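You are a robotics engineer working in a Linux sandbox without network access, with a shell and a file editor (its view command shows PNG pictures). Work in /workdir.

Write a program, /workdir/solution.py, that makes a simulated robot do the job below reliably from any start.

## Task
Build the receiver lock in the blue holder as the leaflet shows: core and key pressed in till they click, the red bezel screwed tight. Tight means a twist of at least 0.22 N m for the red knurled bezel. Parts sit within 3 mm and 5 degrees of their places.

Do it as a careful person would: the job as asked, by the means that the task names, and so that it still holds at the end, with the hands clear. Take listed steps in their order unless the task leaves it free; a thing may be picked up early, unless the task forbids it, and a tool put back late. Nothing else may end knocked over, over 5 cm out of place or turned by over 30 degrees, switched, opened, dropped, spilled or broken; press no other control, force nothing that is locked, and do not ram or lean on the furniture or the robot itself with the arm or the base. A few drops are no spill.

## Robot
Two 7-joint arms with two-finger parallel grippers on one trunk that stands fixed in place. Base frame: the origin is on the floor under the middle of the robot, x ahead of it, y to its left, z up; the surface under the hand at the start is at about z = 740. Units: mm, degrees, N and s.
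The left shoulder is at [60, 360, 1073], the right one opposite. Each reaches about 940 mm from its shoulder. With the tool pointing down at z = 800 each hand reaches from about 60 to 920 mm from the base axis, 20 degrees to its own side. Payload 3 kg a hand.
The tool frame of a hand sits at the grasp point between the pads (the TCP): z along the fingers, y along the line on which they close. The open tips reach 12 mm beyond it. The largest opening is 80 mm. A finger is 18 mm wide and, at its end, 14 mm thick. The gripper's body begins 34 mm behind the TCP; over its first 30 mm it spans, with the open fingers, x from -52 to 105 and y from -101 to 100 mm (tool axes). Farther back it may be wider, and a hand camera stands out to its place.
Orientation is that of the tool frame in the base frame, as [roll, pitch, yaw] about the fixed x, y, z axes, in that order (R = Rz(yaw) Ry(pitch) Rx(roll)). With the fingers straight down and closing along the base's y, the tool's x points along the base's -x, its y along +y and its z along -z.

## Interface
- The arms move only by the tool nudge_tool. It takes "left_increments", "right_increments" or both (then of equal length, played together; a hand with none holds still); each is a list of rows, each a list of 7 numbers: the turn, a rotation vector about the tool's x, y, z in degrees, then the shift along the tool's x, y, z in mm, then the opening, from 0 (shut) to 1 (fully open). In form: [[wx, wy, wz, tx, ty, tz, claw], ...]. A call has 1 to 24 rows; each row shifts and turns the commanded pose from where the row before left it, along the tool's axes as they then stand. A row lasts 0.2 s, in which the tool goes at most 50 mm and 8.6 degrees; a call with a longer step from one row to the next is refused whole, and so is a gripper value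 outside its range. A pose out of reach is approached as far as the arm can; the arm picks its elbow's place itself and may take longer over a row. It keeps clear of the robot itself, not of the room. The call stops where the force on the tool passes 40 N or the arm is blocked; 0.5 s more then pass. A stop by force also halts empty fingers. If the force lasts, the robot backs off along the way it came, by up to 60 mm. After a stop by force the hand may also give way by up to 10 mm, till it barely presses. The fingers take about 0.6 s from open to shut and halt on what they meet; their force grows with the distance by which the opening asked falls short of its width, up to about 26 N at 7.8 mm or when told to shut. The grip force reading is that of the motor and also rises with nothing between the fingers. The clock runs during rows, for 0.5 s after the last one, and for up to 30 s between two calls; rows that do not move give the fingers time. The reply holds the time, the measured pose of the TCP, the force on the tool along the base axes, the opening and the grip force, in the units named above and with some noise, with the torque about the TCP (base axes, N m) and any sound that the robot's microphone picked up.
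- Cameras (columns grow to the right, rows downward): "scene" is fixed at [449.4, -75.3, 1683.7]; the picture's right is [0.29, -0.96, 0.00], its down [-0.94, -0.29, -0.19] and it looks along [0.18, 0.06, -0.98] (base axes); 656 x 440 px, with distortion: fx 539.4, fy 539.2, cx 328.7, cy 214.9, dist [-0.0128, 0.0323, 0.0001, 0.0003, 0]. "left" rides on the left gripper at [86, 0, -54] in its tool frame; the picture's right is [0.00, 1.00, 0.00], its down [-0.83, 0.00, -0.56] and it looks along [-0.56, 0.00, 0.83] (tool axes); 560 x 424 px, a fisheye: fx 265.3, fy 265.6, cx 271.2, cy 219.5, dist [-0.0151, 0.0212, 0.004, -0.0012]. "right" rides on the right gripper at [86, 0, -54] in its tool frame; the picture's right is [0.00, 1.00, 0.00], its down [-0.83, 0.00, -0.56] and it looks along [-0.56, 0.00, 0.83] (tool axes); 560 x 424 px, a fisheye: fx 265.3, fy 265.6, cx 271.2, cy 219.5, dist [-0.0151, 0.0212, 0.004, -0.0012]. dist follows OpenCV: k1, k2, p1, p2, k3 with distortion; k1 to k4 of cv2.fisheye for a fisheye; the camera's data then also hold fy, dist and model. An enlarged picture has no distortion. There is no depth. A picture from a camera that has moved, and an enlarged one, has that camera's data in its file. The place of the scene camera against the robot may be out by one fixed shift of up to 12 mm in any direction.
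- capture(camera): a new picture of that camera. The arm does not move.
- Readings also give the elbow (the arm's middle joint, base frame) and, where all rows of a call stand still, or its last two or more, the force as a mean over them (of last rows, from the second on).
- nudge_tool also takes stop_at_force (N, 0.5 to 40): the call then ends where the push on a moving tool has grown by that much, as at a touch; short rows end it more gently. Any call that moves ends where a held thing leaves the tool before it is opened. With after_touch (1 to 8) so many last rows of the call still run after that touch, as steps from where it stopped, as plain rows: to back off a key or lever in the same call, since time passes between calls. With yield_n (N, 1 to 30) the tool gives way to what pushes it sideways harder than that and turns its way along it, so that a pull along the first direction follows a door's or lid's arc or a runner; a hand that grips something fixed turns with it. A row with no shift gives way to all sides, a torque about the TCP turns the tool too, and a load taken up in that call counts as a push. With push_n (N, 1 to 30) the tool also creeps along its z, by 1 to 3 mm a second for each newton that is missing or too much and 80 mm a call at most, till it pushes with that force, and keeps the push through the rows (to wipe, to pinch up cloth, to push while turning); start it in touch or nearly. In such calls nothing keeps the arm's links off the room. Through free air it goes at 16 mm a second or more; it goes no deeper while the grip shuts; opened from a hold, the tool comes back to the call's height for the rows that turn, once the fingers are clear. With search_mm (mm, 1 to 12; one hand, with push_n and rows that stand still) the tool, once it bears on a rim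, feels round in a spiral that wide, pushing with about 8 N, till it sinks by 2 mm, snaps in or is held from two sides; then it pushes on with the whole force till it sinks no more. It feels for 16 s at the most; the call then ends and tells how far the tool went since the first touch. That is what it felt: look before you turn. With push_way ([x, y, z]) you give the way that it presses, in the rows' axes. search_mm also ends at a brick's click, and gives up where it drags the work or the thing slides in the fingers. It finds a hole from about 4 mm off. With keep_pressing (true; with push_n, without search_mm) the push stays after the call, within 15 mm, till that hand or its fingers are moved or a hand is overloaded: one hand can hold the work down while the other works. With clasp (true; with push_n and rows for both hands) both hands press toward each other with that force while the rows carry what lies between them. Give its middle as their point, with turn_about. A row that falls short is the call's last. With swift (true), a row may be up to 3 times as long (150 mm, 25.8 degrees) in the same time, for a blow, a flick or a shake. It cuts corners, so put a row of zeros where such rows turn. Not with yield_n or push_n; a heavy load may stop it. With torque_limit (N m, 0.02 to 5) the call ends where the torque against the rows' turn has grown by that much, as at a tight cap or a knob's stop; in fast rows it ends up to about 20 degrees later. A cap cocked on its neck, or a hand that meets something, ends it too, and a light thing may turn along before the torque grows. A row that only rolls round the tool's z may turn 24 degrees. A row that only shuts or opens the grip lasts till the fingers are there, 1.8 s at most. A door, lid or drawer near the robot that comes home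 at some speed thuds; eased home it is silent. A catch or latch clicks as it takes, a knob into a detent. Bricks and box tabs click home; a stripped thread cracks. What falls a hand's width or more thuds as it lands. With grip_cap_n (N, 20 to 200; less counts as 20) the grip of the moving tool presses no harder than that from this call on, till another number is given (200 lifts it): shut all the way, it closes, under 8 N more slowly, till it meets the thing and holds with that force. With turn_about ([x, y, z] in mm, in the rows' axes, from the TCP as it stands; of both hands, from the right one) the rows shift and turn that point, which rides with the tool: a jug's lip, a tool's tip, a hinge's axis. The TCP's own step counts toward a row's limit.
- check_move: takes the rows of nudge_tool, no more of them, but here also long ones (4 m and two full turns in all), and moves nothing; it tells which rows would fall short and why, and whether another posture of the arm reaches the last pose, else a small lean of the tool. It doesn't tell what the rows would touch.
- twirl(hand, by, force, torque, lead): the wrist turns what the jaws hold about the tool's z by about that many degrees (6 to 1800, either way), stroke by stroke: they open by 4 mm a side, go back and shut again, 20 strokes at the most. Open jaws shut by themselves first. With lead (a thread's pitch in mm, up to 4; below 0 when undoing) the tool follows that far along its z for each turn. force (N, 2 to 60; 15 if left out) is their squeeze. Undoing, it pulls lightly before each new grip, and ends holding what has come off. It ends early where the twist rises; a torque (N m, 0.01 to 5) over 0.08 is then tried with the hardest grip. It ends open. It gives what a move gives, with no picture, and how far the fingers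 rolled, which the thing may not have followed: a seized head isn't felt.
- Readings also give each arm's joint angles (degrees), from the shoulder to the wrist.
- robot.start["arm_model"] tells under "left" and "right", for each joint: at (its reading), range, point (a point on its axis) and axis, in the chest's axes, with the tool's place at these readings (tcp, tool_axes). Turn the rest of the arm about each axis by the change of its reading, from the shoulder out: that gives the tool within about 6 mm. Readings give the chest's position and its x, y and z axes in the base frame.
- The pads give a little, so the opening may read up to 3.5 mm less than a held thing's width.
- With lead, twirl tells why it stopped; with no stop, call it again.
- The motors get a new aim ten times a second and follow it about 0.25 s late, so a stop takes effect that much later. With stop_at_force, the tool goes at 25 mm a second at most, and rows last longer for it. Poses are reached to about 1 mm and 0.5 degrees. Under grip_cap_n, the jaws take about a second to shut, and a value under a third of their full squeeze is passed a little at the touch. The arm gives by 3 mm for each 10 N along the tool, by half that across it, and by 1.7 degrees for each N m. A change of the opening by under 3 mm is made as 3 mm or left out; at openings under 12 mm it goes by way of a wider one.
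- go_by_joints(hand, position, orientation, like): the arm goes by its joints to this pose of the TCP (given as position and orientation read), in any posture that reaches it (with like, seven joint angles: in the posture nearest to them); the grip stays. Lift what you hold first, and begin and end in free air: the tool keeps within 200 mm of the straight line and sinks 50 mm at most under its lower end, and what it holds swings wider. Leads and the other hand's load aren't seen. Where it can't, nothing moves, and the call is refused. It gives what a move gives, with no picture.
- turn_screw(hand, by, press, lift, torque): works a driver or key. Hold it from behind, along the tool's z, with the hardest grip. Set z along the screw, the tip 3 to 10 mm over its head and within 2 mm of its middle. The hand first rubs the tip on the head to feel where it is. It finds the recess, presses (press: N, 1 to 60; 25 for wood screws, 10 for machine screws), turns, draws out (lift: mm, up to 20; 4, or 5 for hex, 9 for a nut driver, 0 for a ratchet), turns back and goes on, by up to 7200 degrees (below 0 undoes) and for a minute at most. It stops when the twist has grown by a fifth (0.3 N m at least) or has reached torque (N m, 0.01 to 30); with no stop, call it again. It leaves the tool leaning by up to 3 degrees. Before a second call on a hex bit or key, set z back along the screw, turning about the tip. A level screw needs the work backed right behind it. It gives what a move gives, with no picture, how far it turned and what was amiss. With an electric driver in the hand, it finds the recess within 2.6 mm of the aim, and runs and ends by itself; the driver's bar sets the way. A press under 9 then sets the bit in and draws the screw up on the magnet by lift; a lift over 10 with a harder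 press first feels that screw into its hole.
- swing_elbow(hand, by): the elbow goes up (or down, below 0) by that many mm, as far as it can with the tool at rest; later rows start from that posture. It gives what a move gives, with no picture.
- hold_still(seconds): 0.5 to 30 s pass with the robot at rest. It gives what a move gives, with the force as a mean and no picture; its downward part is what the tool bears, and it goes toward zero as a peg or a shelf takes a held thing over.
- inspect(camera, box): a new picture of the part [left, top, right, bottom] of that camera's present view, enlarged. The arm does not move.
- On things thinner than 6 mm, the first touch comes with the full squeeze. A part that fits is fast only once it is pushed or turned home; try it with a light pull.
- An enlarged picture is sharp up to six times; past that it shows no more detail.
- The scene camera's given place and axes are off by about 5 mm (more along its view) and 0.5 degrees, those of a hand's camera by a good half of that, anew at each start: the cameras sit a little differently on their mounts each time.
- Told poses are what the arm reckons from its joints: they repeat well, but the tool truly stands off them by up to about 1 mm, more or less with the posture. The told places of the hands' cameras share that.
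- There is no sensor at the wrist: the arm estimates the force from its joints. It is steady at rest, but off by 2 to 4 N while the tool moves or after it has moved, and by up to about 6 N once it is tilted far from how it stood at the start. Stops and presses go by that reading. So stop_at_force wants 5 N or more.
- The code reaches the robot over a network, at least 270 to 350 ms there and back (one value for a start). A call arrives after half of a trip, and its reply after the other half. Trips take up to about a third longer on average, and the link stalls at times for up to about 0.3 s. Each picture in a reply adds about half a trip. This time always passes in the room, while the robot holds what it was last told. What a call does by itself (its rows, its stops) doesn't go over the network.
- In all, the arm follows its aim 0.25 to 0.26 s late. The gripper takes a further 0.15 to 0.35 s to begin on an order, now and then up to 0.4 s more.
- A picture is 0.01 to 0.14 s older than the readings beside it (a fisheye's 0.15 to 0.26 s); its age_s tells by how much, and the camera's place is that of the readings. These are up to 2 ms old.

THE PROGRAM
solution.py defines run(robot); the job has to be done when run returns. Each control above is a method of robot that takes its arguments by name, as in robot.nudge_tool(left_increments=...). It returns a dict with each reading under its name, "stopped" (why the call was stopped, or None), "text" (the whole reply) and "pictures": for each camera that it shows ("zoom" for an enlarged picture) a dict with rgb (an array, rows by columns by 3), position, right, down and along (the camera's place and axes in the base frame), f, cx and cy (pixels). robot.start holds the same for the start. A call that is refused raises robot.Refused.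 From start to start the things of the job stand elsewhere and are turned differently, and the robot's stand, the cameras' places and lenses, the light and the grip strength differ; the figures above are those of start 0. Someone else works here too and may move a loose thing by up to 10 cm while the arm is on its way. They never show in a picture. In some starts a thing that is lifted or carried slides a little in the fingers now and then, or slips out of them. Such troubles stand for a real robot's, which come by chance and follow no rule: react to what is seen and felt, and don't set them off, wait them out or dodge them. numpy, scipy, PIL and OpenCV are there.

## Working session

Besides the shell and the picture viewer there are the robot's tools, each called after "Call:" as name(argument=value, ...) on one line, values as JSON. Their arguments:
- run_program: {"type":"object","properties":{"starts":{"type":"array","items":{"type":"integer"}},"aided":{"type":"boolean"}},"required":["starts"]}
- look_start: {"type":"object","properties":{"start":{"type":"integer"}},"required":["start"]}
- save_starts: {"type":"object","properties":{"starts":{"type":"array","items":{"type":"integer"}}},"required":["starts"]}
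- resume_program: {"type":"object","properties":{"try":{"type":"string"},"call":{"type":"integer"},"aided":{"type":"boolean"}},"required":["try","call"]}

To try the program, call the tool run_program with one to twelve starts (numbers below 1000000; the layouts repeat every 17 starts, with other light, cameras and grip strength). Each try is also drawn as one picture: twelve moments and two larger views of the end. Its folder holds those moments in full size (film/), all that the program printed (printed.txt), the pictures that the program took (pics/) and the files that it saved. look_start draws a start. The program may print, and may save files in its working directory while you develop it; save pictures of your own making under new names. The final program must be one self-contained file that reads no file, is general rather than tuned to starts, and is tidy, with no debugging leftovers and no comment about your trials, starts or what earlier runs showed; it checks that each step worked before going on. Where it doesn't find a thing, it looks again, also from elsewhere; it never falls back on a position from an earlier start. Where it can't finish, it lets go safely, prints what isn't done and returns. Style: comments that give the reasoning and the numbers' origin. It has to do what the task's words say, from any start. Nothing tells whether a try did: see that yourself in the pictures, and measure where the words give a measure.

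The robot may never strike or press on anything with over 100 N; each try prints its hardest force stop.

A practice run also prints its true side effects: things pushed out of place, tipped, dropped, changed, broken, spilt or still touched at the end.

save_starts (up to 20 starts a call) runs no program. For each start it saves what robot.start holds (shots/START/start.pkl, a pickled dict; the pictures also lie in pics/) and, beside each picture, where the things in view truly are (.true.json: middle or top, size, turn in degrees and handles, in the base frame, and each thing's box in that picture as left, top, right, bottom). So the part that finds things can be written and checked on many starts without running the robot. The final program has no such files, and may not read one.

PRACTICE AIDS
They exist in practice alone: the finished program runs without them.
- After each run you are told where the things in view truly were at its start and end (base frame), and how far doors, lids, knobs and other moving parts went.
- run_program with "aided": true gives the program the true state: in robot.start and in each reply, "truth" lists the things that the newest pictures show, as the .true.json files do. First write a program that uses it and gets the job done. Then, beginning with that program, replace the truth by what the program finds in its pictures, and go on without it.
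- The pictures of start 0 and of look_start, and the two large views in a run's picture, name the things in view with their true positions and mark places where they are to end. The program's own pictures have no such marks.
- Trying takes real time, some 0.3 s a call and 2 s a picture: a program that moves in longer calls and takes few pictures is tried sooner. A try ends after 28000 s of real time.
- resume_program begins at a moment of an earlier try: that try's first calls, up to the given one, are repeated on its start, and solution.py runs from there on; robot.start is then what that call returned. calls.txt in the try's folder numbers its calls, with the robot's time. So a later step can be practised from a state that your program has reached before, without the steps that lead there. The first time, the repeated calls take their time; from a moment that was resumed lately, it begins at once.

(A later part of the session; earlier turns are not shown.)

```bash
cd /workdir/dev; cat p8_job.py
```

```text
# ----------------------------------------------------------------------------
# The job
# ----------------------------------------------------------------------------


class Job(Scene):
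    """Builds the lock, part by part."""

    def __init__(self, robot):
        super().__init__(robot)
        self.builder = self.arms[0]  # the arm that last worked on the lock
        self.fast = set()  # the parts that have clicked or were screwed tight

    # -- taking

    def seatings(self, arm, part, grips):
        """For each grip: the cost of building the part in by it, and the best turn of the seat."""
        period = part.shape.period
        rolls = np.array([[turn(Z, roll - (0 if period else heading(grip.pose[:3, 1])))
                           for roll in range(0, 360, period or 15)] for grip in grips])
        tools = (self.seat(part) @ rolls @ np.array([grip.pose for grip in grips])[:, None])
        # Grips that differ only by a turn about a round part's axis give the same tool poses.
        tools, back = np.unique(tools.reshape(-1, 4, 4).round(4) + 0.0, axis=0, return_inverse=True)
        steep = np.flatnonzero(tools[:, 2, 2] < -0.75)
        costs = np.full(len(tools), np.inf)
        if len(steep):
            low, high = (shift(z=z) @ tools[steep] for z in (part.guided - 2, part.mouth + 45))
            joints, strain = arm.strain(np.vstack([low, high]))
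            gap = room(low, grips[0].width + 6, self.things(part.name), limit=1)
            costs[steep] = strain.reshape(2, -1).max(axis=0) + np.where(gap > 0.5, 0, np.inf) \
                + 8 * (1 + low[:, 2, 2]) + np.abs(joints[:len(low), 6] - arm.joints[6]) / 400
        costs = costs[back.ravel()].reshape(len(grips), -1)
        return costs.min(axis=1), rolls[np.arange(len(grips)), costs.argmin(axis=1)]

    def seatable(self, arm, part, pose):
        """The grips by which this arm could build the part in."""
        grips = building_grips(part, pose)
        return [Grip(grip.pose, grip.width, grip.cost + cost)
                for grip, cost in zip(grips, self.seatings(arm, part, grips)[0]) if cost < np.inf]

    def choose(self, part):
        """An arm and a grip: to build the part in, else to hand it over, else to lay it nearer."""
        pose, things = self.world[part.name][1], self.things(part.name)

        def best(options):
            options = [(grip.cost, k, arm, grip) for k, (arm, grip) in enumerate(options) if grip]
            return min(options)[2:] if options else None

        def first(arm, grips, wanted=lambda grip: True, slack=1.2):
            return arm, next(filter(wanted, with_room(part, pose, grips, things, slack)), None)

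        final = {arm: self.seatable(arm, part, pose) for arm in self.arms}
        steep = {arm: [grip for grip in final[arm] if (pose @ grip.pose)[2, 2] < -0.7]
                 for arm in self.arms}
        choice = best(first(arm, reachable(arm, pose, steep[arm]), slack=0) for arm in self.arms)
        if choice and choice[1].cost < 6:
            return choice
        grips = lifting_grips(part, pose)
        grips = {arm: reachable(arm, pose, grips) for arm in self.arms}
        if abs(part.hold[2][0]) > 45 or pose[2, 2] < 0.8:
            choice = best(first(arm, grips[arm], lambda grip, arm=arm: beside(
                final[arm.other], grip.pose, grip.width)) for arm in self.arms
                if final[arm.other]) or choice
        choice = choice or best(first(arm, grips[arm]) for arm in self.arms)
        if not choice and self.troubles % 3 == 2:  # something else may have been taken for it
            self.mistakes.append((part.name, middle_of(self.world[part.name])))
            raise Moved(f"this may not be the {part.name}")
        if not choice:
            raise Trouble(f"there is no way to take the {part.name}")
        return choice

    def close_in(self, arm, part, grip):
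        """Come along the fingers' axis to the grip, looking twice on the way, and close."""
        shape, pose = self.world[part.name]
        arm.set_opening(max(grip.opening, min(grip.opening + 20, 45)))
        views = []
        for back, go in ((70, arm.travel), (30, arm.move)):
            go(pose @ grip.pose @ shift(z=-back))
            views.append(arm.photograph(apply(pose, shape.middle), shape.radius + 8))
            dump("aim", self, views=views, part=part, truth=truth(arm, part.name))
            pose = self.see_again(part, views)
            if back == 70:
                arm.set_opening(grip.opening)
        goal = pose @ grip.pose
        arm.sneak(goal, -goal[:3, 2], 22, 13, 6, 2.5, 0)
        log("at grip", (inverse(goal) @ arm.pose)[:3, 3], arm.force)
        held = inverse(arm.pose) @ pose
        for opening in BOOT_GRIPS if shape is BOOT else [0]:
            if opening:  # the fingers make no change of under 3 mm, and may overshoot a long one
                arm.set_opening(opening + 5)
            arm.set_opening(opening)
            log("closed", opening, arm.opening, arm.squeeze, arm.force)
            if arm.squeeze > 1.5 and arm.opening > grip.width - 4:
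                break
        if not (arm.is_gripping and grip.width - 4 < arm.opening < grip.width + 1.5):
            arm.set_opening(grip.opening)
            raise Trouble(f"the fingers didn't close on the {part.name}")
        held[1, 3] -= apply(held, grip.pose[2, 3] * Z)[1]  # closing has brought it to the middle
        arm.held = (shape, held)
        del self.world[part.name]

    def pick_up(self, part):
        for other in PARTS:  # the fingers may have to pass close by the neighbours
            if other.name in set(self.world) - set(self.built) - self.examined - {part.name} \
                    and gap_between(self.world[part.name], self.world[other.name]) < 22:
                with suppress(Moved):
                    self.examine(other)
        arm, grip = self.choose(part)
        log("pick", part.name, arm.side, grip.cost, grip.opening, grip.pose[:3, 3], grip.pose[:3, 2])
        arm.other.park()
        pose = self.world[part.name][1]
        self.close_in(arm, part, grip)
        up = pose[:3, 2] if pose[2, 2] > 0.99 else Z  # the key has to be drawn along its slot
        if arm.feel_along(30 * up, 15, stride=5):
            self.world[part.name] = (part.shape, arm.pose @ arm.held[1])
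            arm.let_go()
            raise Trouble(f"the {part.name} is caught")

    def hand_over(self, giver, part):
        """Pass the part to the other hand; False if there is no way to."""
        taker, held = giver.other, giver.held[1]
        grips = self.seatable(taker, part, giver.pose @ held)
        grips = beside(grips, inverse(held), giver.opening + 1)
        plan = grips and meeting(giver, taker, grips, self.things())
        if not plan:
            return False
        log("meet", plan[0][:3, 3], plan[0][:3, 2], plan[1].cost, (plan[0] @ held @ plan[1].pose)[:3, 2])
        giver.travel(plan[0])
        self.see_held(giver, part)
        if difference(part.shape, held, giver.held[1]) > 3:
            raise Trouble(f"the {part.name} has slid")
        # A round part's own frame is set anew at each look; the grip goes by the one before.
        pose = giver.pose @ giver.held[1] @ turn(Z, 0 if part.shape.period else
                                                 heading((inverse(giver.held[1]) @ held)[:3, 0]))
        self.world[part.name] = (part.shape, pose)
        try:
            self.close_in(taker, part, plan[1])
        finally:
            self.world.pop(part.name, None)
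        giver.let_go()
        giver.park()
        return True

    def set_down(self, arm, part):
        """Put the part on the table where both hands reach it.

        The fingers point down, or lean so that the part lands as it can rest, if the hand has
        room for that.
        """
        shape, held = arm.held
        axis = (DOWN @ held)[:3, 2]
        lean = angle_between(axis, Z)
        tips = [apply(pose, FINGER.skin) for pose in finger_poses(np.eye(4), arm.opening)]
        for angle in (min((stance - lean for stance in part.stances), key=abs), 0):
            tool = turn(unit(np.cross(Z, axis)), angle) @ DOWN
            lowest = apply(tool, np.vstack([apply(held, shape.skin), *tips]))[:, 2].min()
            if abs(angle) < 40 and apply(tool, HAND.skin)[:, 2].min() > lowest + 5:
                break
        pose = shift(*-apply(tool @ held, shape.middle)[:2], TABLE_Z - lowest) @ tool @ held
        things = self.things("table")
        spots = np.array([shift(x, y) for x in range(440, 620, 30) for y in range(-120, 121, 30)])
        free = clearance(spots, apply(pose, shape.skin[::8]), things, limit=45)
        spot = spots[np.argmax(free - np.hypot(spots[:, 0, 3] - 540, spots[:, 1, 3]) / 20)]
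        tools = np.array([spot @ turn(Z, yaw) @ pose @ inverse(held) for yaw in range(0, 360, 20)])
        joints, strain = arm.strain(tools)
        strain += np.abs(joints - arm.joints).max(axis=1) / 150
        strain[room(tools, arm.opening + 8, things) < 5] = np.inf
        tool = tools[strain.argmin()]
        log("set down", part.name, tool[:3, 3], tool[:3, 2], angle)
        arm.other.park()
        arm.travel(shift(z=40) @ tool)  # it may have slid and hang lower than is known
        arm.feel(shift(z=4) @ tool, 8, stride=3)
        arm.feel_along(-5 * Z, 6, stride=0.7)
        arm.relax()
        self.world[part.name] = (shape, arm.pose @ held)
        arm.let_go()

    def check_load(self, arm, part):
        """See how the part is held; if that doesn't show, put it down to be looked at all round."""
        for _ in range(2):
            try:
                return self.see_held(arm, part)
            except Trouble:
                if not arm.is_gripping:
                    raise
            arm.feel_along(30 * Z, 20, stride=5)  # for another background, and for room below
        self.set_down(arm, part)
        raise Trouble(f"the {part.name} didn't show in the fingers and was put down")

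    def pass_on(self, arm, part):
        """Bring the held part one step nearer to being built in."""
        self.check_load(arm, part)
        grip = Grip(inverse(arm.held[1]), arm.opening)
        cost, roll = self.seatings(arm, part, [grip])
        lean = angle_between(-grip.pose[:3, 2], Z)
        log("seating", cost[0], lean)
        if cost[0] < np.inf and min(abs(lean - wanted) for wanted in part.hold[2]) < 9:
            self.insert(arm, part, roll[0])
        elif not self.hand_over(arm, part):
            self.set_down(arm, part)
            self.vary()

    # -- building in

    def line_up(self, arm, part, roll):
        """Bring the part over its seat, measuring both in the same pictures.

        Returns the pose of the tool at which the part would be in its seat.
        """
        seated = self.seat(part) @ roll @ inverse(arm.held[1])
        arm.travel(shift(z=part.mouth + 45) @ seated)
        # Pictures are to take in the part and what it will first touch: the pin, both its rests.
        mouth = apply(shift(z=part.mouth) @ self.seat(part), PIN.middle * (part.name == "pin"))
        views = []
        for radius in (75, part.shape.radius + 20):
            if views:
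                arm.sneak(shift(z=part.mouth) @ seated, Z, 20, 14, 9)
            views.append(arm.photograph((middle_of(arm.outline()[3]) + mouth) / 2, radius))
            old = arm.held[1]
            self.see_held(arm, part, views[-1])
            if difference(part.shape, old, arm.held[1]) > 3:
                raise Trouble(f"the {part.name} has slid")
            views[-1].screens.append((part.shape, views[-1].tool @ arm.held[1]))
            self.see_lock(views)
            shot(views[-1], [self.world[n] for n in ("holder", *self.built)], "target")
            seated = self.seat(part) @ roll @ inverse(arm.held[1])
        arm.sneak(shift(z=part.mouth) @ seated, Z, 6, 3.5, 2)
        log("lined up", apply(arm.pose @ arm.held[1], 0 * Z) - self.seat(part)[:3, 3] - part.mouth * Z, turn_of(arm.pose @ inverse(seated)), arm.force)
        return seated

    def insert(self, arm, part, roll):
        arm.other.park()
        self.builder, clicks = arm, arm.clicks
        seated = self.line_up(arm, part, roll)

        def height():
            return arm.pose[2, 3] - seated[2, 3]

        # The part goes down to its seat, or till the fingers are about to touch the lock.
        heights = np.arange(0, part.mouth, 0.5)
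        gaps = room([shift(z=z) @ seated for z in heights], arm.opening + 1, self.things(), limit=1)
        stop = max(heights[gaps < 1].max(initial=0) + 0.5, part.lowest)
        for stride in (1.5, 0.7):  # the second go makes sure that a touch was one
            if not arm.feel_along((stop - height()) * Z, 7, stride):
                break
        log("lowered", stop, arm.pose[:3, 3] - seated[:3, 3], arm.force)
        stuck = max(stop + 2, part.guided)
        if height() > stuck and part.name not in ("pin", "boot"):
            arm.nudge(arm.still(2), push_n=7, search_mm=2.5, push_way=(-arm.pose[2, :3]).tolist())
            log("SEARCHED", arm.pose[:3, 3] - seated[:3, 3], arm.force, arm.readings["text"][-300:])
        if height() > stuck:
            arm.feel_along((part.mouth + 25 - height()) * Z, 20, stride=4)
            raise Trouble(f"the {part.name} didn't go in")
        if part.name in ("shell", "pin", "bezel"):
            arm.feel_along(-(height() + 2) * Z, 6, stride=0.6)
            log("down", arm.pose[:3, 3] - seated[:3, 3], arm.force)
        if part.name in ("core", "key"):
            # Each step adds 5 N. A click takes up to about 25 N; after it, 10 N seat the part.
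            for _ in range(16):
                log("press", arm.pose[2, 3], arm.force, arm.clicks - clicks)
                if arm.force[2] > (9 if arm.clicks > clicks else 31) \
                        or arm.feel_along(-1.5 * Z, 30, stride=0.75):
                    break
            if arm.clicks > clicks:
                self.fast.add(part.name)
            log("pressed", arm.pose[:3, 3] - seated[:3, 3], arm.force)
        arm.relax()
        self.put_in(part, self.seat(part))
        arm.let_go()

    def stand_over(self, poses, opening):
        """Bring an empty hand 35 mm over the easiest of these poses; returns arm and pose."""
        poses, costs = np.array(poses), []
        for arm in self.arms:
            joints, strain = arm.strain(np.vstack([poses, poses @ shift(z=-35)]))
            strain += np.abs(joints - arm.joints).max(axis=1) / 200
            costs.append(strain.reshape(2, -1).max(axis=0))
        costs = np.where(room(poses, opening, self.things(), limit=1) < 0.5, np.inf, costs)
        costs += 8 * (1 + poses[:, 2, 2])
        if costs.min() == np.inf:
            raise Trouble("neither hand can get to the lock")
        side, k = np.unravel_index(costs.argmin(), costs.shape)
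        self.builder = arm = self.arms[side]
        arm.other.park()
        arm.set_opening(opening)
        arm.travel(shift(z=35) @ poses[k])
        return arm, poses[k]

    def push_pin(self, distance):
        """Slide the pin along the rests with the shut fingers till its shoulder meets the shell.

        The holder would slide at about 15 N, so the push ends at 7 N.
        """
        holder = self.world["holder"][1]
        end = apply(inverse(holder) @ self.world["pin"][1], PIN.high * Z)[0]
        # The fingertips stay 3 mm over the rail; their sides start 5 mm behind the pin's head.
        arm, start = self.stand_over([holder @ shift(end + 8.6 + 5, 0, 34) @ turn(Y, lean)
                                      @ turn(Z, yaw) @ DOWN for yaw in (0, 180)
                                      for lean in (0, -15, 15)], 0)
        way = -holder[:3, 0]
        arm.sneak(start, Z, 12, 4, 0)
        arm.feel(shift(*(max(distance, 1) * way)) @ start, 8)
        arm.feel(shift(*((distance + 9) * way)) @ start, 7, stride=0.5)
        log("pushed", distance, (arm.pose - start)[:3, 3] @ way, arm.force)
        arm.move(shift(*(-5 * way)) @ arm.pose)
        arm.withdraw(60)
        arm.set_opening(FULL_OPENING)

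    def tighten(self, part):
        """Screw the bezel down its thread, which has a pitch of 2 mm, till it is tight."""
        axis = self.home(part)
        height = (inverse(axis) @ self.world["bezel"][1])[2, 3] + part.hold[0]
        arm, start = self.stand_over([axis @ grip_pose(height, part.hold[1], roll, 0)
                                      for roll in range(0, 360, 20)], 46)
        arm.sneak(start, Z, 20)
        view = arm.photograph(axis[:3, 3], 45)
        self.see_lock([view])
        start = self.home(part) @ inverse(axis) @ start
        arm.sneak(start, Z, 13, 8, 3.5, 0)

        def reaches(torque, by):
            reply = arm.call("twirl", hand=arm.side, by=by, force=20, torque=torque, lead=2)
            log("twirl", torque, reply["fingers rolled"], reply["strokes"], arm.pose[:3, 3] - start[:3, 3], arm.force, arm.opening)
            return "torque asked" in (reply["stopped"] or "")

        # It runs freely for three turns. Then half as much again as is asked for gives a margin;
        # if the fingers slip before that, the lower torques tell whether they have done enough.
        if any(reaches(0.7 * TIGHT, 700) for _ in range(3)) \
                and any(reaches(margin * TIGHT, 80) for margin in (1.5, 1.25, 1.05)):
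            self.fast.add(part.name)
        arm.let_go()

    def advance(self, part):
        """Whether the part, as it was just seen, is home; if not, do what it needs next."""
        pose = self.world[part.name][1]
        off = inverse(self.home(part)) @ pose
        height = off[2, 3]
        log("advance", off[:3, 3], angle_between(off[:3, 2], Z))
        in_line = math.hypot(*off[:2, 3]) < 3.5 and angle_between(off[:3, 2], Z) < 5 and height > -9
        # Heights are seen to about 1 mm, the plunger's in its bore less well. A barrel whose lugs
        # have missed their notches stands 4 mm too high, a bezel on top of its thread 3.4 mm.
        leeway = {"pin": 2, "plunger": 9, "barrel": 2, "bezel": 2}.get(part.name, 3)
        loose = part.name in ("core", "bezel", "key") and part.name not in self.fast
        if in_line and height < leeway and not loose:
            roll = heading(off[:3, 0]) if part.shape.period else 0
            self.put_in(part, self.home(part) @ turn(Z, roll))
            return True
        self.examined.discard(part.name)
        self.fast.discard(part.name)
        if in_line and part.name == "pin" and height < PIN_STROKE + 12:
            self.put_in(part, pose)
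            self.push_pin(height)
        elif in_line and part.name == "bezel" and height < 6.5:
            self.put_in(part, pose)
            self.tighten(part)
        else:  # it is still loose, or it is taken out to be put in anew
            self.pick_up(part)
        return False

    # -- the whole

    def vary(self):
        """See to it that the next try isn't the same as the last."""
        self.troubles += 1
        for arm in self.arms:
            arm.whim = 0.35 * turn(Z, 137.5 * self.troubles)[:3, 0]

    def recover(self, part):
        """Get clear after a trouble, and note what has left the fingers."""
        self.vary()
        for arm in sorted(self.arms, key=lambda arm: bool(arm.held)):
            if arm.held and not arm.is_gripping:
                if math.dist((arm.pose @ arm.held[1])[:2, 3], self.seat(part)[:2, 3]) < 10:
                    self.put_in(part, self.seat(part))  # it may have fallen into its place
                arm.held = None
            if arm.room(arm.pose)[0] < 12:
                arm.feel(arm.pose @ shift(z=-40), 20, stride=5)

    def build(self, part):
        """Take the steps that the part's state calls for till it is built in, or give up."""
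        limit, stale = self.troubles + 14, "holder" not in self.world
        for arm in self.arms:
            arm.whim = 0 * X
        for _ in range(80):
            carrier = next((arm for arm in self.arms if arm.held), None)
            try:
                for arm in self.arms:
                    if arm.mount is MOUNT:
                        arm.calibrate()
                if stale or not (carrier or part.name in self.world):
                    self.survey(part)
                    stale = False
                elif carrier:
                    self.pass_on(carrier, part)
                elif part.name in self.built:
                    self.review(self.builder, part)
                elif part.name not in self.examined:
                    self.examine(part)
                elif self.advance(part):
                    return True
            except (Trouble, LookupError, ValueError) as trouble:  # these too: nothing left to fit
                print(f"{part.name}: {trouble}")
                if not isinstance(trouble, Trouble): log(__import__("traceback").format_exc())
                log("TROUBLE", truth(self.arms[0], part.name, True))
                stale = stale or isinstance(trouble, Moved)
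                with suppress(Trouble):
                    self.recover(part)
            if self.troubles >= limit:
                break
        return False

    def clear_hands(self, part):
        """Put down what is still held and take both hands out of the way."""
        for arm in self.arms:
            for _ in range(4):
                try:
                    if arm.held:
                        self.set_down(arm, part)
                    arm.park()
                    break
                except Trouble:
                    with suppress(Trouble):
                        self.recover(part)


def run(robot):
    job = Job(robot)
    for k, part in enumerate(PARTS):
        log("=====", part.name, job.arms[0].readings["time_s"]); checkpoint(job, part.name)
        if not job.build(part):
            print("Not built in:", ", ".join(left.name for left in PARTS[k:]))
            break
    else:
        print("The lock is built.")
    job.clear_hands(part)
```

```bash
cd /workdir/dev; cat p7_scene.py; cat p2_models.py
```

```text
# ----------------------------------------------------------------------------
# Keeping track of where things are
# ----------------------------------------------------------------------------

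# Where the right and the left camera look in a survey; each takes in a square of 480 mm.
STATIONS = [((690, -170), (700, 230)), ((520, -200), (520, 200)), ((760, -60), (740, 380))]
UNSEEN = (Shape([block(820, 1100, -300, 300, 0, 270)], spacing=6), shift(z=TABLE_Z))
LEVEL = (0.2, 0.2, 3)  # how far, in degrees, a thing that stands on the table may be out


def middle_of(thing):
    return apply(thing[1], thing[0].middle)


def gap_between(thing, other):
    return clearance(thing[1], thing[0].skin[::9], [other], limit=50)[0]


def slipped(fit):
    """The fitted pose as the arm would reckon it in the posture of the last view."""
    return shift(*fit.slips[-1]) @ fit.pose


class Scene:
    """The arms, and what their cameras have shown."""

    def __init__(self, robot):
        # Till the leaflet has been found, the far side of the table is kept clear of.
        self.world, readings = {"table": TABLE, "leaflet": UNSEEN}, dict(robot.start)
        self.arms = [Arm(robot, side, self.world, readings) for side in ("right", "left")]
        self.arms[0].other, self.arms[1].other = self.arms[1], self.arms[0]
        self.built = {}  # for each part that was let go in the lock: its pose in the shell's frame
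        self.examined = set()  # loose parts whose poses were seen from close by
        self.mistakes = []  # names and places of parts that weren't there at a closer look
        self.troubles = 0  # after each, things are looked at from somewhere else

    def things(self, *but):
        return [thing for name, thing in self.world.items() if name not in but]

    def bearing(self):
        return turn(Z, (0, 35, -35)[self.troubles % 3])[:3, 0]

    # -- the lock as far as it is built

    def home(self, part):
        """The part's pose in the finished lock."""
        if part.name in ("shell", "pin"):
            return self.world["holder"][1] @ SHELL_SEAT @ part.seat
        # Lugs and blade go by the notches as they stand, which have 3 degrees of play.
        guide = self.built.get({"core": "barrel", "key": "core"}.get(part.name), np.eye(4))
        return self.world["shell"][1] @ part.seat @ turn(Z, heading(guide[:3, 0]))

    def seat(self, part):
        """Where the part is to be let down."""
        return self.home(part) @ shift(z=PIN_STROKE if part.name == "pin" else 0)

    def put_in(self, part, pose):
        self.world[part.name] = (part.shape, pose)
        self.built[part.name] = inverse(self.world["shell"][1]) @ pose

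    def put_lock(self, shell):
        for name, pose in self.built.items():
            self.world[name] = (self.world[name][0], shell @ pose)

    def put_holder(self, pose):
        """The lock goes along with the holder, level and as far off the middle as it was."""
        if self.built:
            play = inverse(self.world["holder"][1] @ SHELL_SEAT) @ self.world["shell"][1]
            self.put_lock(pose @ SHELL_SEAT @ shift(*np.clip(play[:2, 3], -0.7, 0.7))
                          @ turn(Z, wrap(heading(play[:3, 0]), 180)))
        self.world["holder"] = (HOLDER, pose)

    def load(self, base, *but):
        """The shapes and poses of the parts that are built in, in the frame of the base."""
        return [(self.world[name][0], inverse(self.world[base][1]) @ self.world[name][1])
                for name in self.built if name not in ("plunger", *but)]

    def see_lock(self, views, but=None):
        """Measure where the holder is, and then the lock, which has play in it."""
        dump("lock", self, views=views, but=but)
        old, screens = self.world["holder"][1], [self.world[but]] if but else []
        old = shift(*old[:2, 3], TABLE_Z) @ turn(Z, heading(old[:3, 0]))
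        self.put_holder(old)
        group = Group([(HOLDER, np.eye(4)), *self.load("holder", but)])
        options = dict(trust=(LEVEL, (3, 3, 1.5)), screens=screens)
        fit = best_fit(group, around(old, old, 4), views, finest=0.4, **options)
        log("holder", fit.share, fit.length, fit.pose[:3, 3] - old[:3, 3], turn_of(fit.pose @ inverse(old)))
        last = fit_shape(group, slipped(fit), views[-1:], 0.6, 0.4, **options)
        log("holder last", last.share)
        if fit.share < 0.28 or last.share < 0.22:
            shot(views[-1], [(HOLDER, fit.pose)], "moved")
            raise Moved("the holder isn't where it was")
        self.put_holder(slipped(fit))
        if self.load("holder", but):
            old = self.world["shell"][1]
            screens += [self.world[name] for name in ("holder", "pin") if name in self.world]
            fit = best_fit(Group(self.load("shell", "pin", but)), around(old, old, 1), views, 1,
                           trust=((0.3, 0.3, 2), (1, 1, 0.5)), screens=screens)
            log("lock", fit.share, fit.pose[:3, 3] - old[:3, 3], turn_of(fit.pose @ inverse(old)))
            self.put_lock(slipped(fit))

    def review(self, arm, part):
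        """Measure the pose of a part that was let go in the lock, without taking it for built."""
        slant = 18 if part.name in ("pin", "plunger") else 42  # the plunger lies deep in the bore
        sight = math.tan(math.radians(slant)) * self.bearing() - Z
        middle = apply(self.seat(part) @ shift(z=-15 * (part.name == "pin")), part.shape.middle)
        arm.other.park()
        arm.face(middle, 130 + part.shape.radius, sight)
        view = arm.photograph(middle, max(45, part.shape.radius + 25))
        self.see_lock([view], part.name)
        dump("review", self, views=[view], part=part, truth=truth(arm, part.name))
        home, lean = self.home(part), 6 if part.name == "boot" else 1
        options = dict(trust=((lean, lean, 8), (0.6, 0.6, 3)), axes=home[:3, :3], slip=0.05,
                       screens=self.things("table", "leaflet", part.name))
        top = PIN_STROKE + 6 if part.name == "pin" else part.mouth + 2
        fits = [fit_shape(part.shape, home @ shift(z=z), [view], 2, **options)
                for z in np.arange(0, top, 2.5)]
        fit = max(fits, key=lambda fit: fit.share * min(fit.length, 30))
        fit = best_roll(part.shape, fit_shape(part.shape, fit.pose, [view], 1.2, **options), [view],
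                        **options)
        log("review", fit.share, fit.length, (inverse(home) @ fit.pose)[:3, 3], turn_of(inverse(home) @ fit.pose), [round(float(f.share), 2) for f in fits], truth(arm, part.name))
        shot(view, [(part.shape, fit.pose)] + options["screens"], "review", 1)
        del self.built[part.name]
        if fit.share < 0.36:  # it is askew or has fallen off, and will be examined as a loose part
            raise Trouble(f"the {part.name} doesn't show in the lock")
        self.world[part.name] = (part.shape, fit.pose)
        self.examined.add(part.name)

    # -- loose things

    def overview(self, arm, point, distance):
        """A wide picture and four enlarged ones of a square of 480 mm around the point."""
        point = point + 50 * (self.bearing() - X)
        arm.other.park()
        arm.face(point, distance, span=25)
        views = [arm.capture()] + [arm.photograph(point + (*offset, 0), 135)
                                   for offset in product((-105, 105), repeat=2)]
        for view in views:
            view.grey = np.median([tile.rgb[::8, ::8] for tile in views[1:]], axis=(0, 1, 2))
            view.screens += arm.outline()[3:]
        return views

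    def survey(self, part):
        """Look over the table from high above, from more places till the part and holder show."""
        for arm in self.arms:  # with the part in hand, only the holder is wanted
            if arm.held and self.find_holder(
                    self.overview(arm, middle_of(self.world["holder"]), 330)):
                return
        wide, tiles = [], []
        for stations, least in zip(STATIONS, (0.2, 0.2, 0.1)):  # at last, faint hopes count too
            for arm, station in zip(self.arms, stations):
                views = self.overview(arm, np.array([*station, TABLE_Z]), 430)
                wide, tiles = wide + views[:1], tiles + views[1:]
            dump("survey", self, wide=wide, tiles=tiles, part=part, truth=arm.readings.get("truth"))
            self.find_furniture(wide + tiles)
            if self.find_holder(wide + tiles) and self.find_parts(tiles, part, least):
                return
        raise Moved(f"the holder or the {part.name} is nowhere to be seen")

    def find_furniture(self, views):
        leaflet = find_fixture(LEAFLET, views)
        if leaflet.share > 0.18:
            self.world["leaflet"] = (LEAFLET, leaflet.pose)
        board = find_fixture(BOARD, views, [self.world["leaflet"]])
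        if board.share > 0.3:
            self.world["board"] = (BOARD, board.pose)
        log("fixtures", *[(round(float(f.share), 2), f.pose[:2, 3].round().tolist(), round(heading(f.pose[:3, 0]))) for f in (leaflet, board)])

    def find_holder(self, views):
        """Returns whether the holder was found."""
        dump("holder", self, views=views)
        holder = find_fixture(HOLDER, views, [self.world["leaflet"]], self.load("holder"))
        log("fixtures holder", holder.share, holder.length, holder.pose[:2, 3], heading(holder.pose[:3, 0]))
        if holder.share < 0.27:
            return False
        self.put_holder(holder.pose)
        return True

    def hints(self, part):
        """Likely poses of a loose part: where it was last seen, and its place on the board."""
        poses = [self.world[part.name][1]] if part.name in self.world else []
        return poses + [self.world["board"][1] @ pose for pose in BOARD_PLACES.get(part.name, ())
                        if "board" in self.world]

    def find_parts(self, tiles, wanted, least):
        """Find the loose parts; returns whether the wanted one is accounted for."""
        carried = any(arm.held for arm in self.arms)
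        loose = [part for part in PARTS if part.name not in self.built
                 and not (carried and part is wanted)]
        finder = Finder(tiles, self.things("table", *(part.name for part in loose)),
                        self.mistakes)
        found = finder.find({part: self.hints(part) for part in loose}, least)
        for part in loose:
            if part.name in found:
                self.world[part.name] = (part.shape, found[part.name])
                log("at", part.name, middle_of(self.world[part.name]), found[part.name][:3, 2])
        self.examined.clear()
        return wanted not in loose or wanted.name in found

    def examine(self, part):
        """Look at a loose part from close by, from above and aslant."""
        middle, axis = middle_of(self.world[part.name]), self.world[part.name][1][:3, 2]
        arm = self.arms[int(middle[1] > 0)]
        arm.other.park()
        views, sights = [], (-Z, 0.75 * self.bearing() - Z)
        if part.shape is PIN:  # it mirrors the table; only from the side its shadow sets it off
            sights = [side * np.cross(axis, Z) + 0.3 * (self.bearing() - X) - Z
                      for side in (-0.7, 0.7)]
        for sight in sights:
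            arm.face(middle, 150 + part.shape.radius, sight)
            views.append(arm.photograph(middle, part.shape.radius + 20))
        dump("examine", self, views=views, part=part, truth=truth(arm, part.name))
        log("truly", truth(arm, part.name))
        self.locate(part, views)

    def locate(self, part, views):
        """Find a loose part's pose in close views, and that of the fixtures next to it."""
        shape, pose = self.world[part.name]
        middle = apply(pose, shape.middle)
        for name in ("board", "leaflet"):
            if name in self.world and gap_between((shape, pose), self.world[name]) < 20:
                fit = fit_shape(*self.world[name], views, reach=5, finest=0.6,
                                trust=((0.1, 0.1, 0.5), 3), screens=[(shape, pose)])
                log("near", name, fit.share, fit.length, fit.pose[:3, 3] - self.world[name][1][:3, 3])
                if fit.share > 0.4 and fit.length > 40:
                    self.world[name] = (self.world[name][0], fit.pose)
        ground, screens = self.things(*(p.name for p in PARTS)), self.things("table", part.name)
        poses = [hint for hint in self.hints(part)
                 if math.dist(apply(hint, shape.middle), middle) < 30]
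        # The pin is seen from farther off than the others, where a pixel is 0.4 mm.
        options = dict(screens=screens, finest=0.6 if shape is PIN else 0.25)
        for view in views:  # one view leaves the distance open; the part rests on something
            guesses = guess_poses(shape, view, middle, max(12, shape.radius / 3), 3)
            fits = [fit_shape(shape, guess, [view], 3, 1, screens=screens).pose
                    for guess in (pose, *guesses)]
            poses += guesses + [settle(shape, rough, view.eye, ground)
                                for rough in fits + [lay(part, fit) for fit in fits]]
        fit = best_fit(shape, poses, views, **options)
        for step in (6, 3):  # on round metal, a gleam's borders may have been taken for the outline
            laid = settle(shape, lay(part, fit.pose), middle + 300 * Z, ground)
            fit = best_fit(shape, [fit.pose, *around(laid, np.eye(4), step)], views, **options)
        level = unit(np.cross(Z, fit.pose[:3, 2]))
        tilted = [about(apply(fit.pose, shape.middle), turn(level, a)) @ fit.pose for a in (-4, 4)]
        fit = best_fit(shape, around(fit.pose, views[-1].pose, 2) + tilted, views, 1.5, **options)
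        fit = best_roll(shape, fit, views, **options)
        log("examined", part.name, fit.share, apply(fit.pose, shape.middle), fit.pose[:3, 2])
        for view in views: shot(view, [(shape, fit.pose)] + self.things("table", part.name), "examine")
        # A fit that is sunk into a fixture has taken a piece of that for the part.
        if fit.share < 0.27 or clearance(fit.pose, shape.skin[::7], ground, limit=1)[0] < -4:
            self.mistakes.append((part.name, middle))
            raise Moved(f"the {part.name} isn't where it was")
        if shape is BOOT and fit.pose[2, 2] < 0:  # its ends are alike
            fit.pose = fit.pose @ about(shape.middle, turn(X, 180))
        self.world[part.name] = (shape, fit.pose)
        self.examined.add(part.name)

    def see_again(self, part, views):
        """The pose of a loose part, as pictures taken on the way to it show it."""
        shape, pose = self.world[part.name]
        options = dict(trust=(3, 2.5), slip=0.2, screens=self.things("table", part.name))
        fit = best_fit(shape, around(pose, views[-1].pose, 2.5), views, 2, **options)
        fit = best_roll(shape, fit, views, **options)
        last = fit_shape(shape, slipped(fit), views[-1:], 0.5, **options)
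        log("aim", fit.share, last.share, last.length, apply(fit.pose, shape.middle) - apply(pose, shape.middle), turn_of(fit.pose @ inverse(pose)))
        shot(views[-1], [(shape, fit.pose)], "aim")
        if last.share < (0.2 if shape is PIN else 0.3):
            raise Trouble(f"the {part.name} isn't as it was")
        self.world[part.name] = (shape, slipped(fit))
        return slipped(fit)

    def see_held(self, arm, part, view=None):
        """Measure how the part sits in the fingers, where it may have slid or swung."""
        shape, old = arm.held
        view = view or arm.photograph(apply(arm.pose @ old, shape.middle), shape.radius + 12)
        dump("held", self, views=[view], part=part, old=old, opening=arm.opening)
        if not shape.period:  # round parts are kept square to the pads
            old = old @ turn(Z, heading(old[1, :3]) - 90)
        down = unit(-view.tool[2, :3] * [1, 0, 1])
        slides = [shift(*(way * down)) for way in range(4, 30, 4)]
        trust = (1.5, 6, 6), (1.5, 0.3, 2)  # the pads leave it free only along their faces
        if shape is BOOT:  # squeezed, it looks smaller, which a free fit would take for farther
            trust = 1, 0.1 + 2 * np.abs(down)
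        else:
            slides += [shift(x=x) for x in (-8, -4, 4, 8)] + [shift(z=-4), shift(z=4)]
            slides += [turn(Y, swing) for swing in (-36, -24, -12, 12, 24, 36)]
        options = dict(slip=0.05, trust=trust, axes=view.tool[:3, :3])
        fit, slid = (best_fit(shape, [view.tool @ slide @ old for slide in starts], [view], 2.5,
                              **options) for starts in ([np.eye(4)], slides))
        log("held", fit.share, slid.share, apply(inverse(view.tool) @ fit.pose, shape.middle) - apply(old, shape.middle), turn_of(inverse(view.tool) @ fit.pose @ inverse(old)), arm.opening, arm.readings[arm.side + "_grip_force"])
        if slid.share > fit.share + 0.05:
            fit = slid
            log("SLID", apply(inverse(view.tool) @ fit.pose, shape.middle) - apply(old, shape.middle), turn_of(inverse(view.tool) @ fit.pose @ inverse(old)))
        fit = best_roll(shape, fit, [view], **options)  # a pad on a lug may have turned it
        shot(view, [(shape, fit.pose)], "held")
        if not arm.is_gripping or fit.share < (0.17 if shape in (PIN, BOOT) else 0.25):
            raise Trouble(f"the {part.name} doesn't show in the fingers")
        arm.held = (part.shape, inverse(view.tool) @ fit.pose)
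# ----------------------------------------------------------------------------
# The things, in mm, as measured in enlarged pictures taken from several sides.
# A part's z is its axis, pointing up as it is built in; its x lies along the holder.
# ----------------------------------------------------------------------------

TABLE_Z = 740.0
TABLE = (Shape([block(0, 1500, -1000, 1000, -200, 0)]), shift(z=TABLE_Z))
ALONG_X = frame(Y, Z, X)  # for outlines in y and z
ALONG_Y = frame(X, Z, -Y)  # for outlines in x and z


def both_sides(half):
    """An outline from its right half, which runs upward."""
    return half + [(-x, y) for x, y in reversed(half) if x]


def v_rest(x, y, half):
    return Solid(both_sides(half), (x - 3.05, x + 3.05), shift(y=y) @ ALONG_X)


POCKET_X = -57.5
HOLDER = Shape([
    block(-102.5, 102.5, -45, 45, 0, 15, blunt=True),
    block(-81.55, -33.45, -21.05, 21.05, 15, 19.8),
    Solid([(POCKET_X + x, y) for x, y in [
        (24.05, 10.25), (24.05, 21.05), (-24.05, 21.05), (-24.05, -21.05), (24.05, -21.05),
        (24.05, -10.25), (18.7, -10.25), (18.7, -15.7), (-18.7, -15.7), (-18.7, 15.7),
        (18.7, 15.7), (18.7, 10.25)]], (19.8, 30)),
    *[v_rest(x, 0, [(15.1, 15), (15.1, 31.8), (12.1, 31.8), (0, 19.5)]) for x in (1.55, 45.55)],
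    block(48.65, 98.7, -7.1, 7.1, 15, 18.5)], spacing=1.5)

PLATE = Shape([block(-102, 102, -44.5, 44.5, 0, 14.5)], spacing=3)  # its rounded edges, from afar
LABEL = Shape([block(-48, 58, -42, -25, 12, 16)], spacing=1.5)  # its lettering

BOARD = Shape([
    block(-120, 120, -110, 110, 0, 9),
    block(59, 91, -77, -53, 9, 23), block(71, 79, -66.5, -63.5, 9, 23.1, cut=True, blunt=True),
    block(74, 102, -4, 24, 9, 21), block(-34, -6, -4, 24, 9, 16),
    Solid([(0, 9), (6.8, 9), (6.8, 21.1), (0, 21.1)], pose=shift(88, 10), cut=True),
    Solid([(0, 9), (3.8, 9), (3.8, 16.1), (0, 16.1)], pose=shift(-20, 10), cut=True),
    *[v_rest(x, 78, [(16, 9), (16, 24), (10, 24), (0, 13.7)]) for x in (-22, 30)]], spacing=2.5)

LEAFLET = Shape([Solid([(-96.5, 0), (96.5, 0), (38, 265)], (-210, 210), ALONG_X)], spacing=6)

SHELL = Shape([
    block(-18, 18, -15, 15, 0, 24, radius=4),
    Solid([(10.1, 24), (14.96, 24), (14.96, 49), (13.96, 50), (12.9, 50), (12.9, 59.3), (12.2, 60),
           (10.9, 60), (10.1, 59.2)]),
    Solid([(0, -18), (6, -18), (6, 18), (0, 18)], pose=shift(z=11) @ ALONG_X, cut=True),
    Solid([(0, 20), (10.1, 20), (10.1, 25), (0, 25)], cut=True, blunt=True),
    block(-2.46, 2.46, 9.8, 12.9, 55.8, 60.1, cut=True),
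    block(-2.46, 2.46, -12.9, -9.8, 55.8, 60.1, cut=True)], period=180)

PIN = Shape([Solid([
    (0, 0), (3.6, 0), (5, 2), (5, 7.5), (3.2, 7.5), (3.2, 16.6), (5, 16.6), (5, 30.4), (7.2, 30.4),
    (8, 31.2), (8, 119.9), (11.9, 119.9), (11.9, 128.3), (10.2, 130), (0, 130)])], 1.0, period=0)

PLUNGER = Shape([Solid([
    (0, 0), (2.2, 0), (3.2, 1), (3.2, 5.3), (8.88, 5.3), (9.87, 6.3), (9.87, 18.7), (9.27, 19.3),
    (0, 19.3)])], period=0)

BARREL = Shape([
    Solid([(6.53, 0), (8.88, 0), (9.9, 1), (9.9, 26), (7.35, 26), (6.53, 25.2)]),
    block(-1.85, 1.85, 9.6, 12.35, 22, 26), block(-1.85, 1.85, -12.35, -9.6, 22, 26),
    block(6.2, 9.9, -2, 2, 22.5, 26.1, cut=True), block(-9.9, -6.2, -2, 2, 22.5, 26.1, cut=True)],
    period=180)

CORE = Shape([
    Solid([(0, 0), (4.85, 0), (6.2, 1.36), (6.2, 4), (5.7, 4), (5.7, 5.1), (6.2, 5.1), (6.2, 22),
           (9.5, 22), (9.5, 23.75), (7.62, 23.75), (7.62, 26), (7.42, 26), (7.42, 31.3), (6.85, 32),
           (0, 32)]),
    block(6, 9.35, -1.4, 1.4, 19, 22), block(-9.35, -6, -1.4, 1.4, 19, 22),
    block(-4.05, 4.05, -1.35, 1.35, 8, 32.05, cut=True)], period=180)

BOOT = Shape([Solid([
    (15.2, 1), (16.2, 0), (17.3, 0), (17.9, 0.6), (17.9, 25.4), (17.3, 26), (16.2, 26),
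    (15.2, 25)])], period=0)

# The pads touch the boot at a reading of 35, and each mm less adds 1.5 N. It is held as lightly as
# will do, since it has to stay round enough to pass over the shell; the fingers err by 0.7 mm.
BOOT_GRIPS = (33.2, 33.0, 32.6, 32.0)

BEZEL = Shape([Solid([
    (13.3, 0), (17.5, 0), (18.03, 0.5), (18.03, 13.6), (16.63, 15), (8.55, 15), (8.55, 12.5),
    (13.3, 12.5)])], period=0)

KEY = Shape([
    Solid(both_sides([(6.8, 28.2), (11.8, 33.2), (11.8, 48.8), (7.5, 53)]), (-2.98, 2.98), ALONG_Y),
    Solid(both_sides([(1, 0), (3.07, 3), (3.07, 24.2), (6.55, 24.2), (6.55, 28.2)]), (-1, 1),
          ALONG_Y)], period=180)

# The gripper, in the tool frame; one finger, with its pad's face at y = 0.
TIP_Z = 12.2
FINGER = Shape([
    Solid(both_sides([(8.6, -6.3), (8.6, 7.5), (7.2, 10.8), (4, TIP_Z)]), (-14.3, 0), ALONG_Y),
    Solid([(8.2, -6.3), (17.5, -22), (11, -23), (11, -34), (26, -34), (26, -22), (16, -6.3)],
          (-9.5, 9.5), ALONG_X)], spacing=1.2)
PALM = Shape([block(-20, 20, -101, 101, -108, -33)], spacing=5)  # hides the top of the hand's view
HAND = Shape([
    *PALM.solids, block(-52, -28, -17, 17, -80, -44),
    block(78, 111, -16, 16, -84, -46), block(19, 95, -8, 8, -98, -66),
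    block(-30, 30, -90, 90, -160, -108), Solid([(0, -300), (46, -300), (46, -108), (0, -108)])],
    spacing=5)
MOUNT = shift(86, 0, -54) @ turn(Y, -34.22) @ turn(Z, 90)  # the hand's camera, as it is told
DOWN = frame(-X, Y, -Z)  # fingers down, camera toward the robot


def finger_poses(tool, opening):
    return [tool @ side @ shift(y=opening / 2) for side in (np.eye(4), turn(Z, 180))]


def hand_outline(tool, opening):
    return [(HAND, tool)] + [(FINGER, pose) for pose in finger_poses(tool, opening)]


def pad_lines(opening):
    """The borders of the black pads and of the white fingertips, as the hand's camera sees them."""
    ends = np.array([
        [(-7.6, 8.16, -6.3), (7.6, 8.16, -6.3)], [(8.6, 9.39, -5.3), (8.6, 9.39, 7)],
        [(8.6, 14.29, -5.3), (8.6, 14.29, 7)], [(-8.6, 0.5, -6.3), (-8.6, 7.6, -6.3)],
        [(8.6, 0.5, -6.3), (8.6, 9, -6.3)], [(8.6, 1, 8.95), (8.6, 13.3, 8.95)]])
    ends[..., 1] += opening / 2
    return Lines([*ends, *(ends * [1, -1, 1])], spacing=0.5)


class Part:
    """How a part is handled.

    zones: where pads may press, as (from z, to z, width, roll); at roll 0 they close along y,
        and None stands for any roll.
    hold: the grip for building it in, as (height on the axis, the tool's z there, leans).
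    seat: its place when built in, in the frame of the shell.
    heights: how far above that place it may first touch the rest (mouth), is past all that it
        could be stuck on (guided), and is let down to unless the fingers forbid it (lowest).
    stances: the leans of its axis at which it rests on the table.
    tint: its colour against the table's, as logarithms: brightness, red to green, green to blue.
    """

    def __init__(self, name, shape, zones, hold, seat, heights, stances, tint):
        self.name, self.shape, self.zones, self.hold = name, shape, zones, hold
        self.mouth, self.guided, self.lowest = heights
        self.seat, self.stances, self.tint = seat, stances, tint


LEANS = (0, -10, 10, -20, 20, -30, 30)
PIN_STROKE = 33  # the pin is laid on the rests with its tip 2.6 mm short of the shell
TIGHT = 0.22  # N m, as the task asks of the bezel
SHELL_SEAT = shift(POCKET_X, 0, 19.8)  # in the frame of the holder
PARTS = [  # in the order of the leaflet
    Part("shell", SHELL,
         [(25, 49, 30, None), (1, 23, 30, 0), (1, 23, 36, 90), (51, 59, 25.8, None)],
         (42, 3, LEANS), shift(), (10.2, 5, 2), (0, 90, 180), (0, 0, 0)),
    Part("pin", PIN, [(45, 110, 16, None)], (66, 3, (90, -90, 75, -75, 105, -105)),
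         shift(18 - 30.4, 0, 11) @ ALONG_X, (8, 4, 2), (87.5,), (-0.2, 0.05, 0.05)),
    Part("plunger", PLUNGER, [(6.3, 18.7, 19.7, None)], (15.5, 9, (0,)),
         shift(z=14.7), (45.3, 37.5, 2), (0, 90, 180), (-0.5, 0, 0)),
    Part("barrel", BARREL, [(1, 26, 19.8, None)], (22.2, 9, (0,)),
         shift(z=34), (26, 16, 2), (0, 90, 180), (-0.55, 0.2, 0.55)),
    Part("core", CORE, [(24, 31.4, 15, None), (1.4, 21, 12.4, None)], (27.8, 9, (0,)),
         shift(z=38), (22, 8, 4), (0, 81, 180), (-0.4, 0.05, 0.1)),
    Part("boot", BOOT, [(1, 25, 35.8, None)], (15, 9, (0,)),
         shift(z=24), (46, 30, 14), (0, 90, 180), (-1.5, 0.05, 0.05)),
    Part("bezel", BEZEL, [(0.5, 13.6, 36, None)], (6.5, 9, (0,)),
         shift(z=49.5), (20.5, 8, 5), (0, 180), (-0.3, 0.62, 0.15)),
    Part("key", KEY, [(29, 52, 5.8, 0), (33, 49, 23.6, 90)], (44, 3, LEANS),
         shift(z=45.8), (24.2, 14, 4), (90,), (-0.3, 0.42, 0.55))]
BOARD_PLACES = {"pin": [shift(-72, 78, 25) @ ALONG_X],  # on the board's rests and in its stand
                "key": [shift(75, -65, 9) @ turn(X, lean) for lean in (-7, -3.5, 0, 3.5, 7)]}
```

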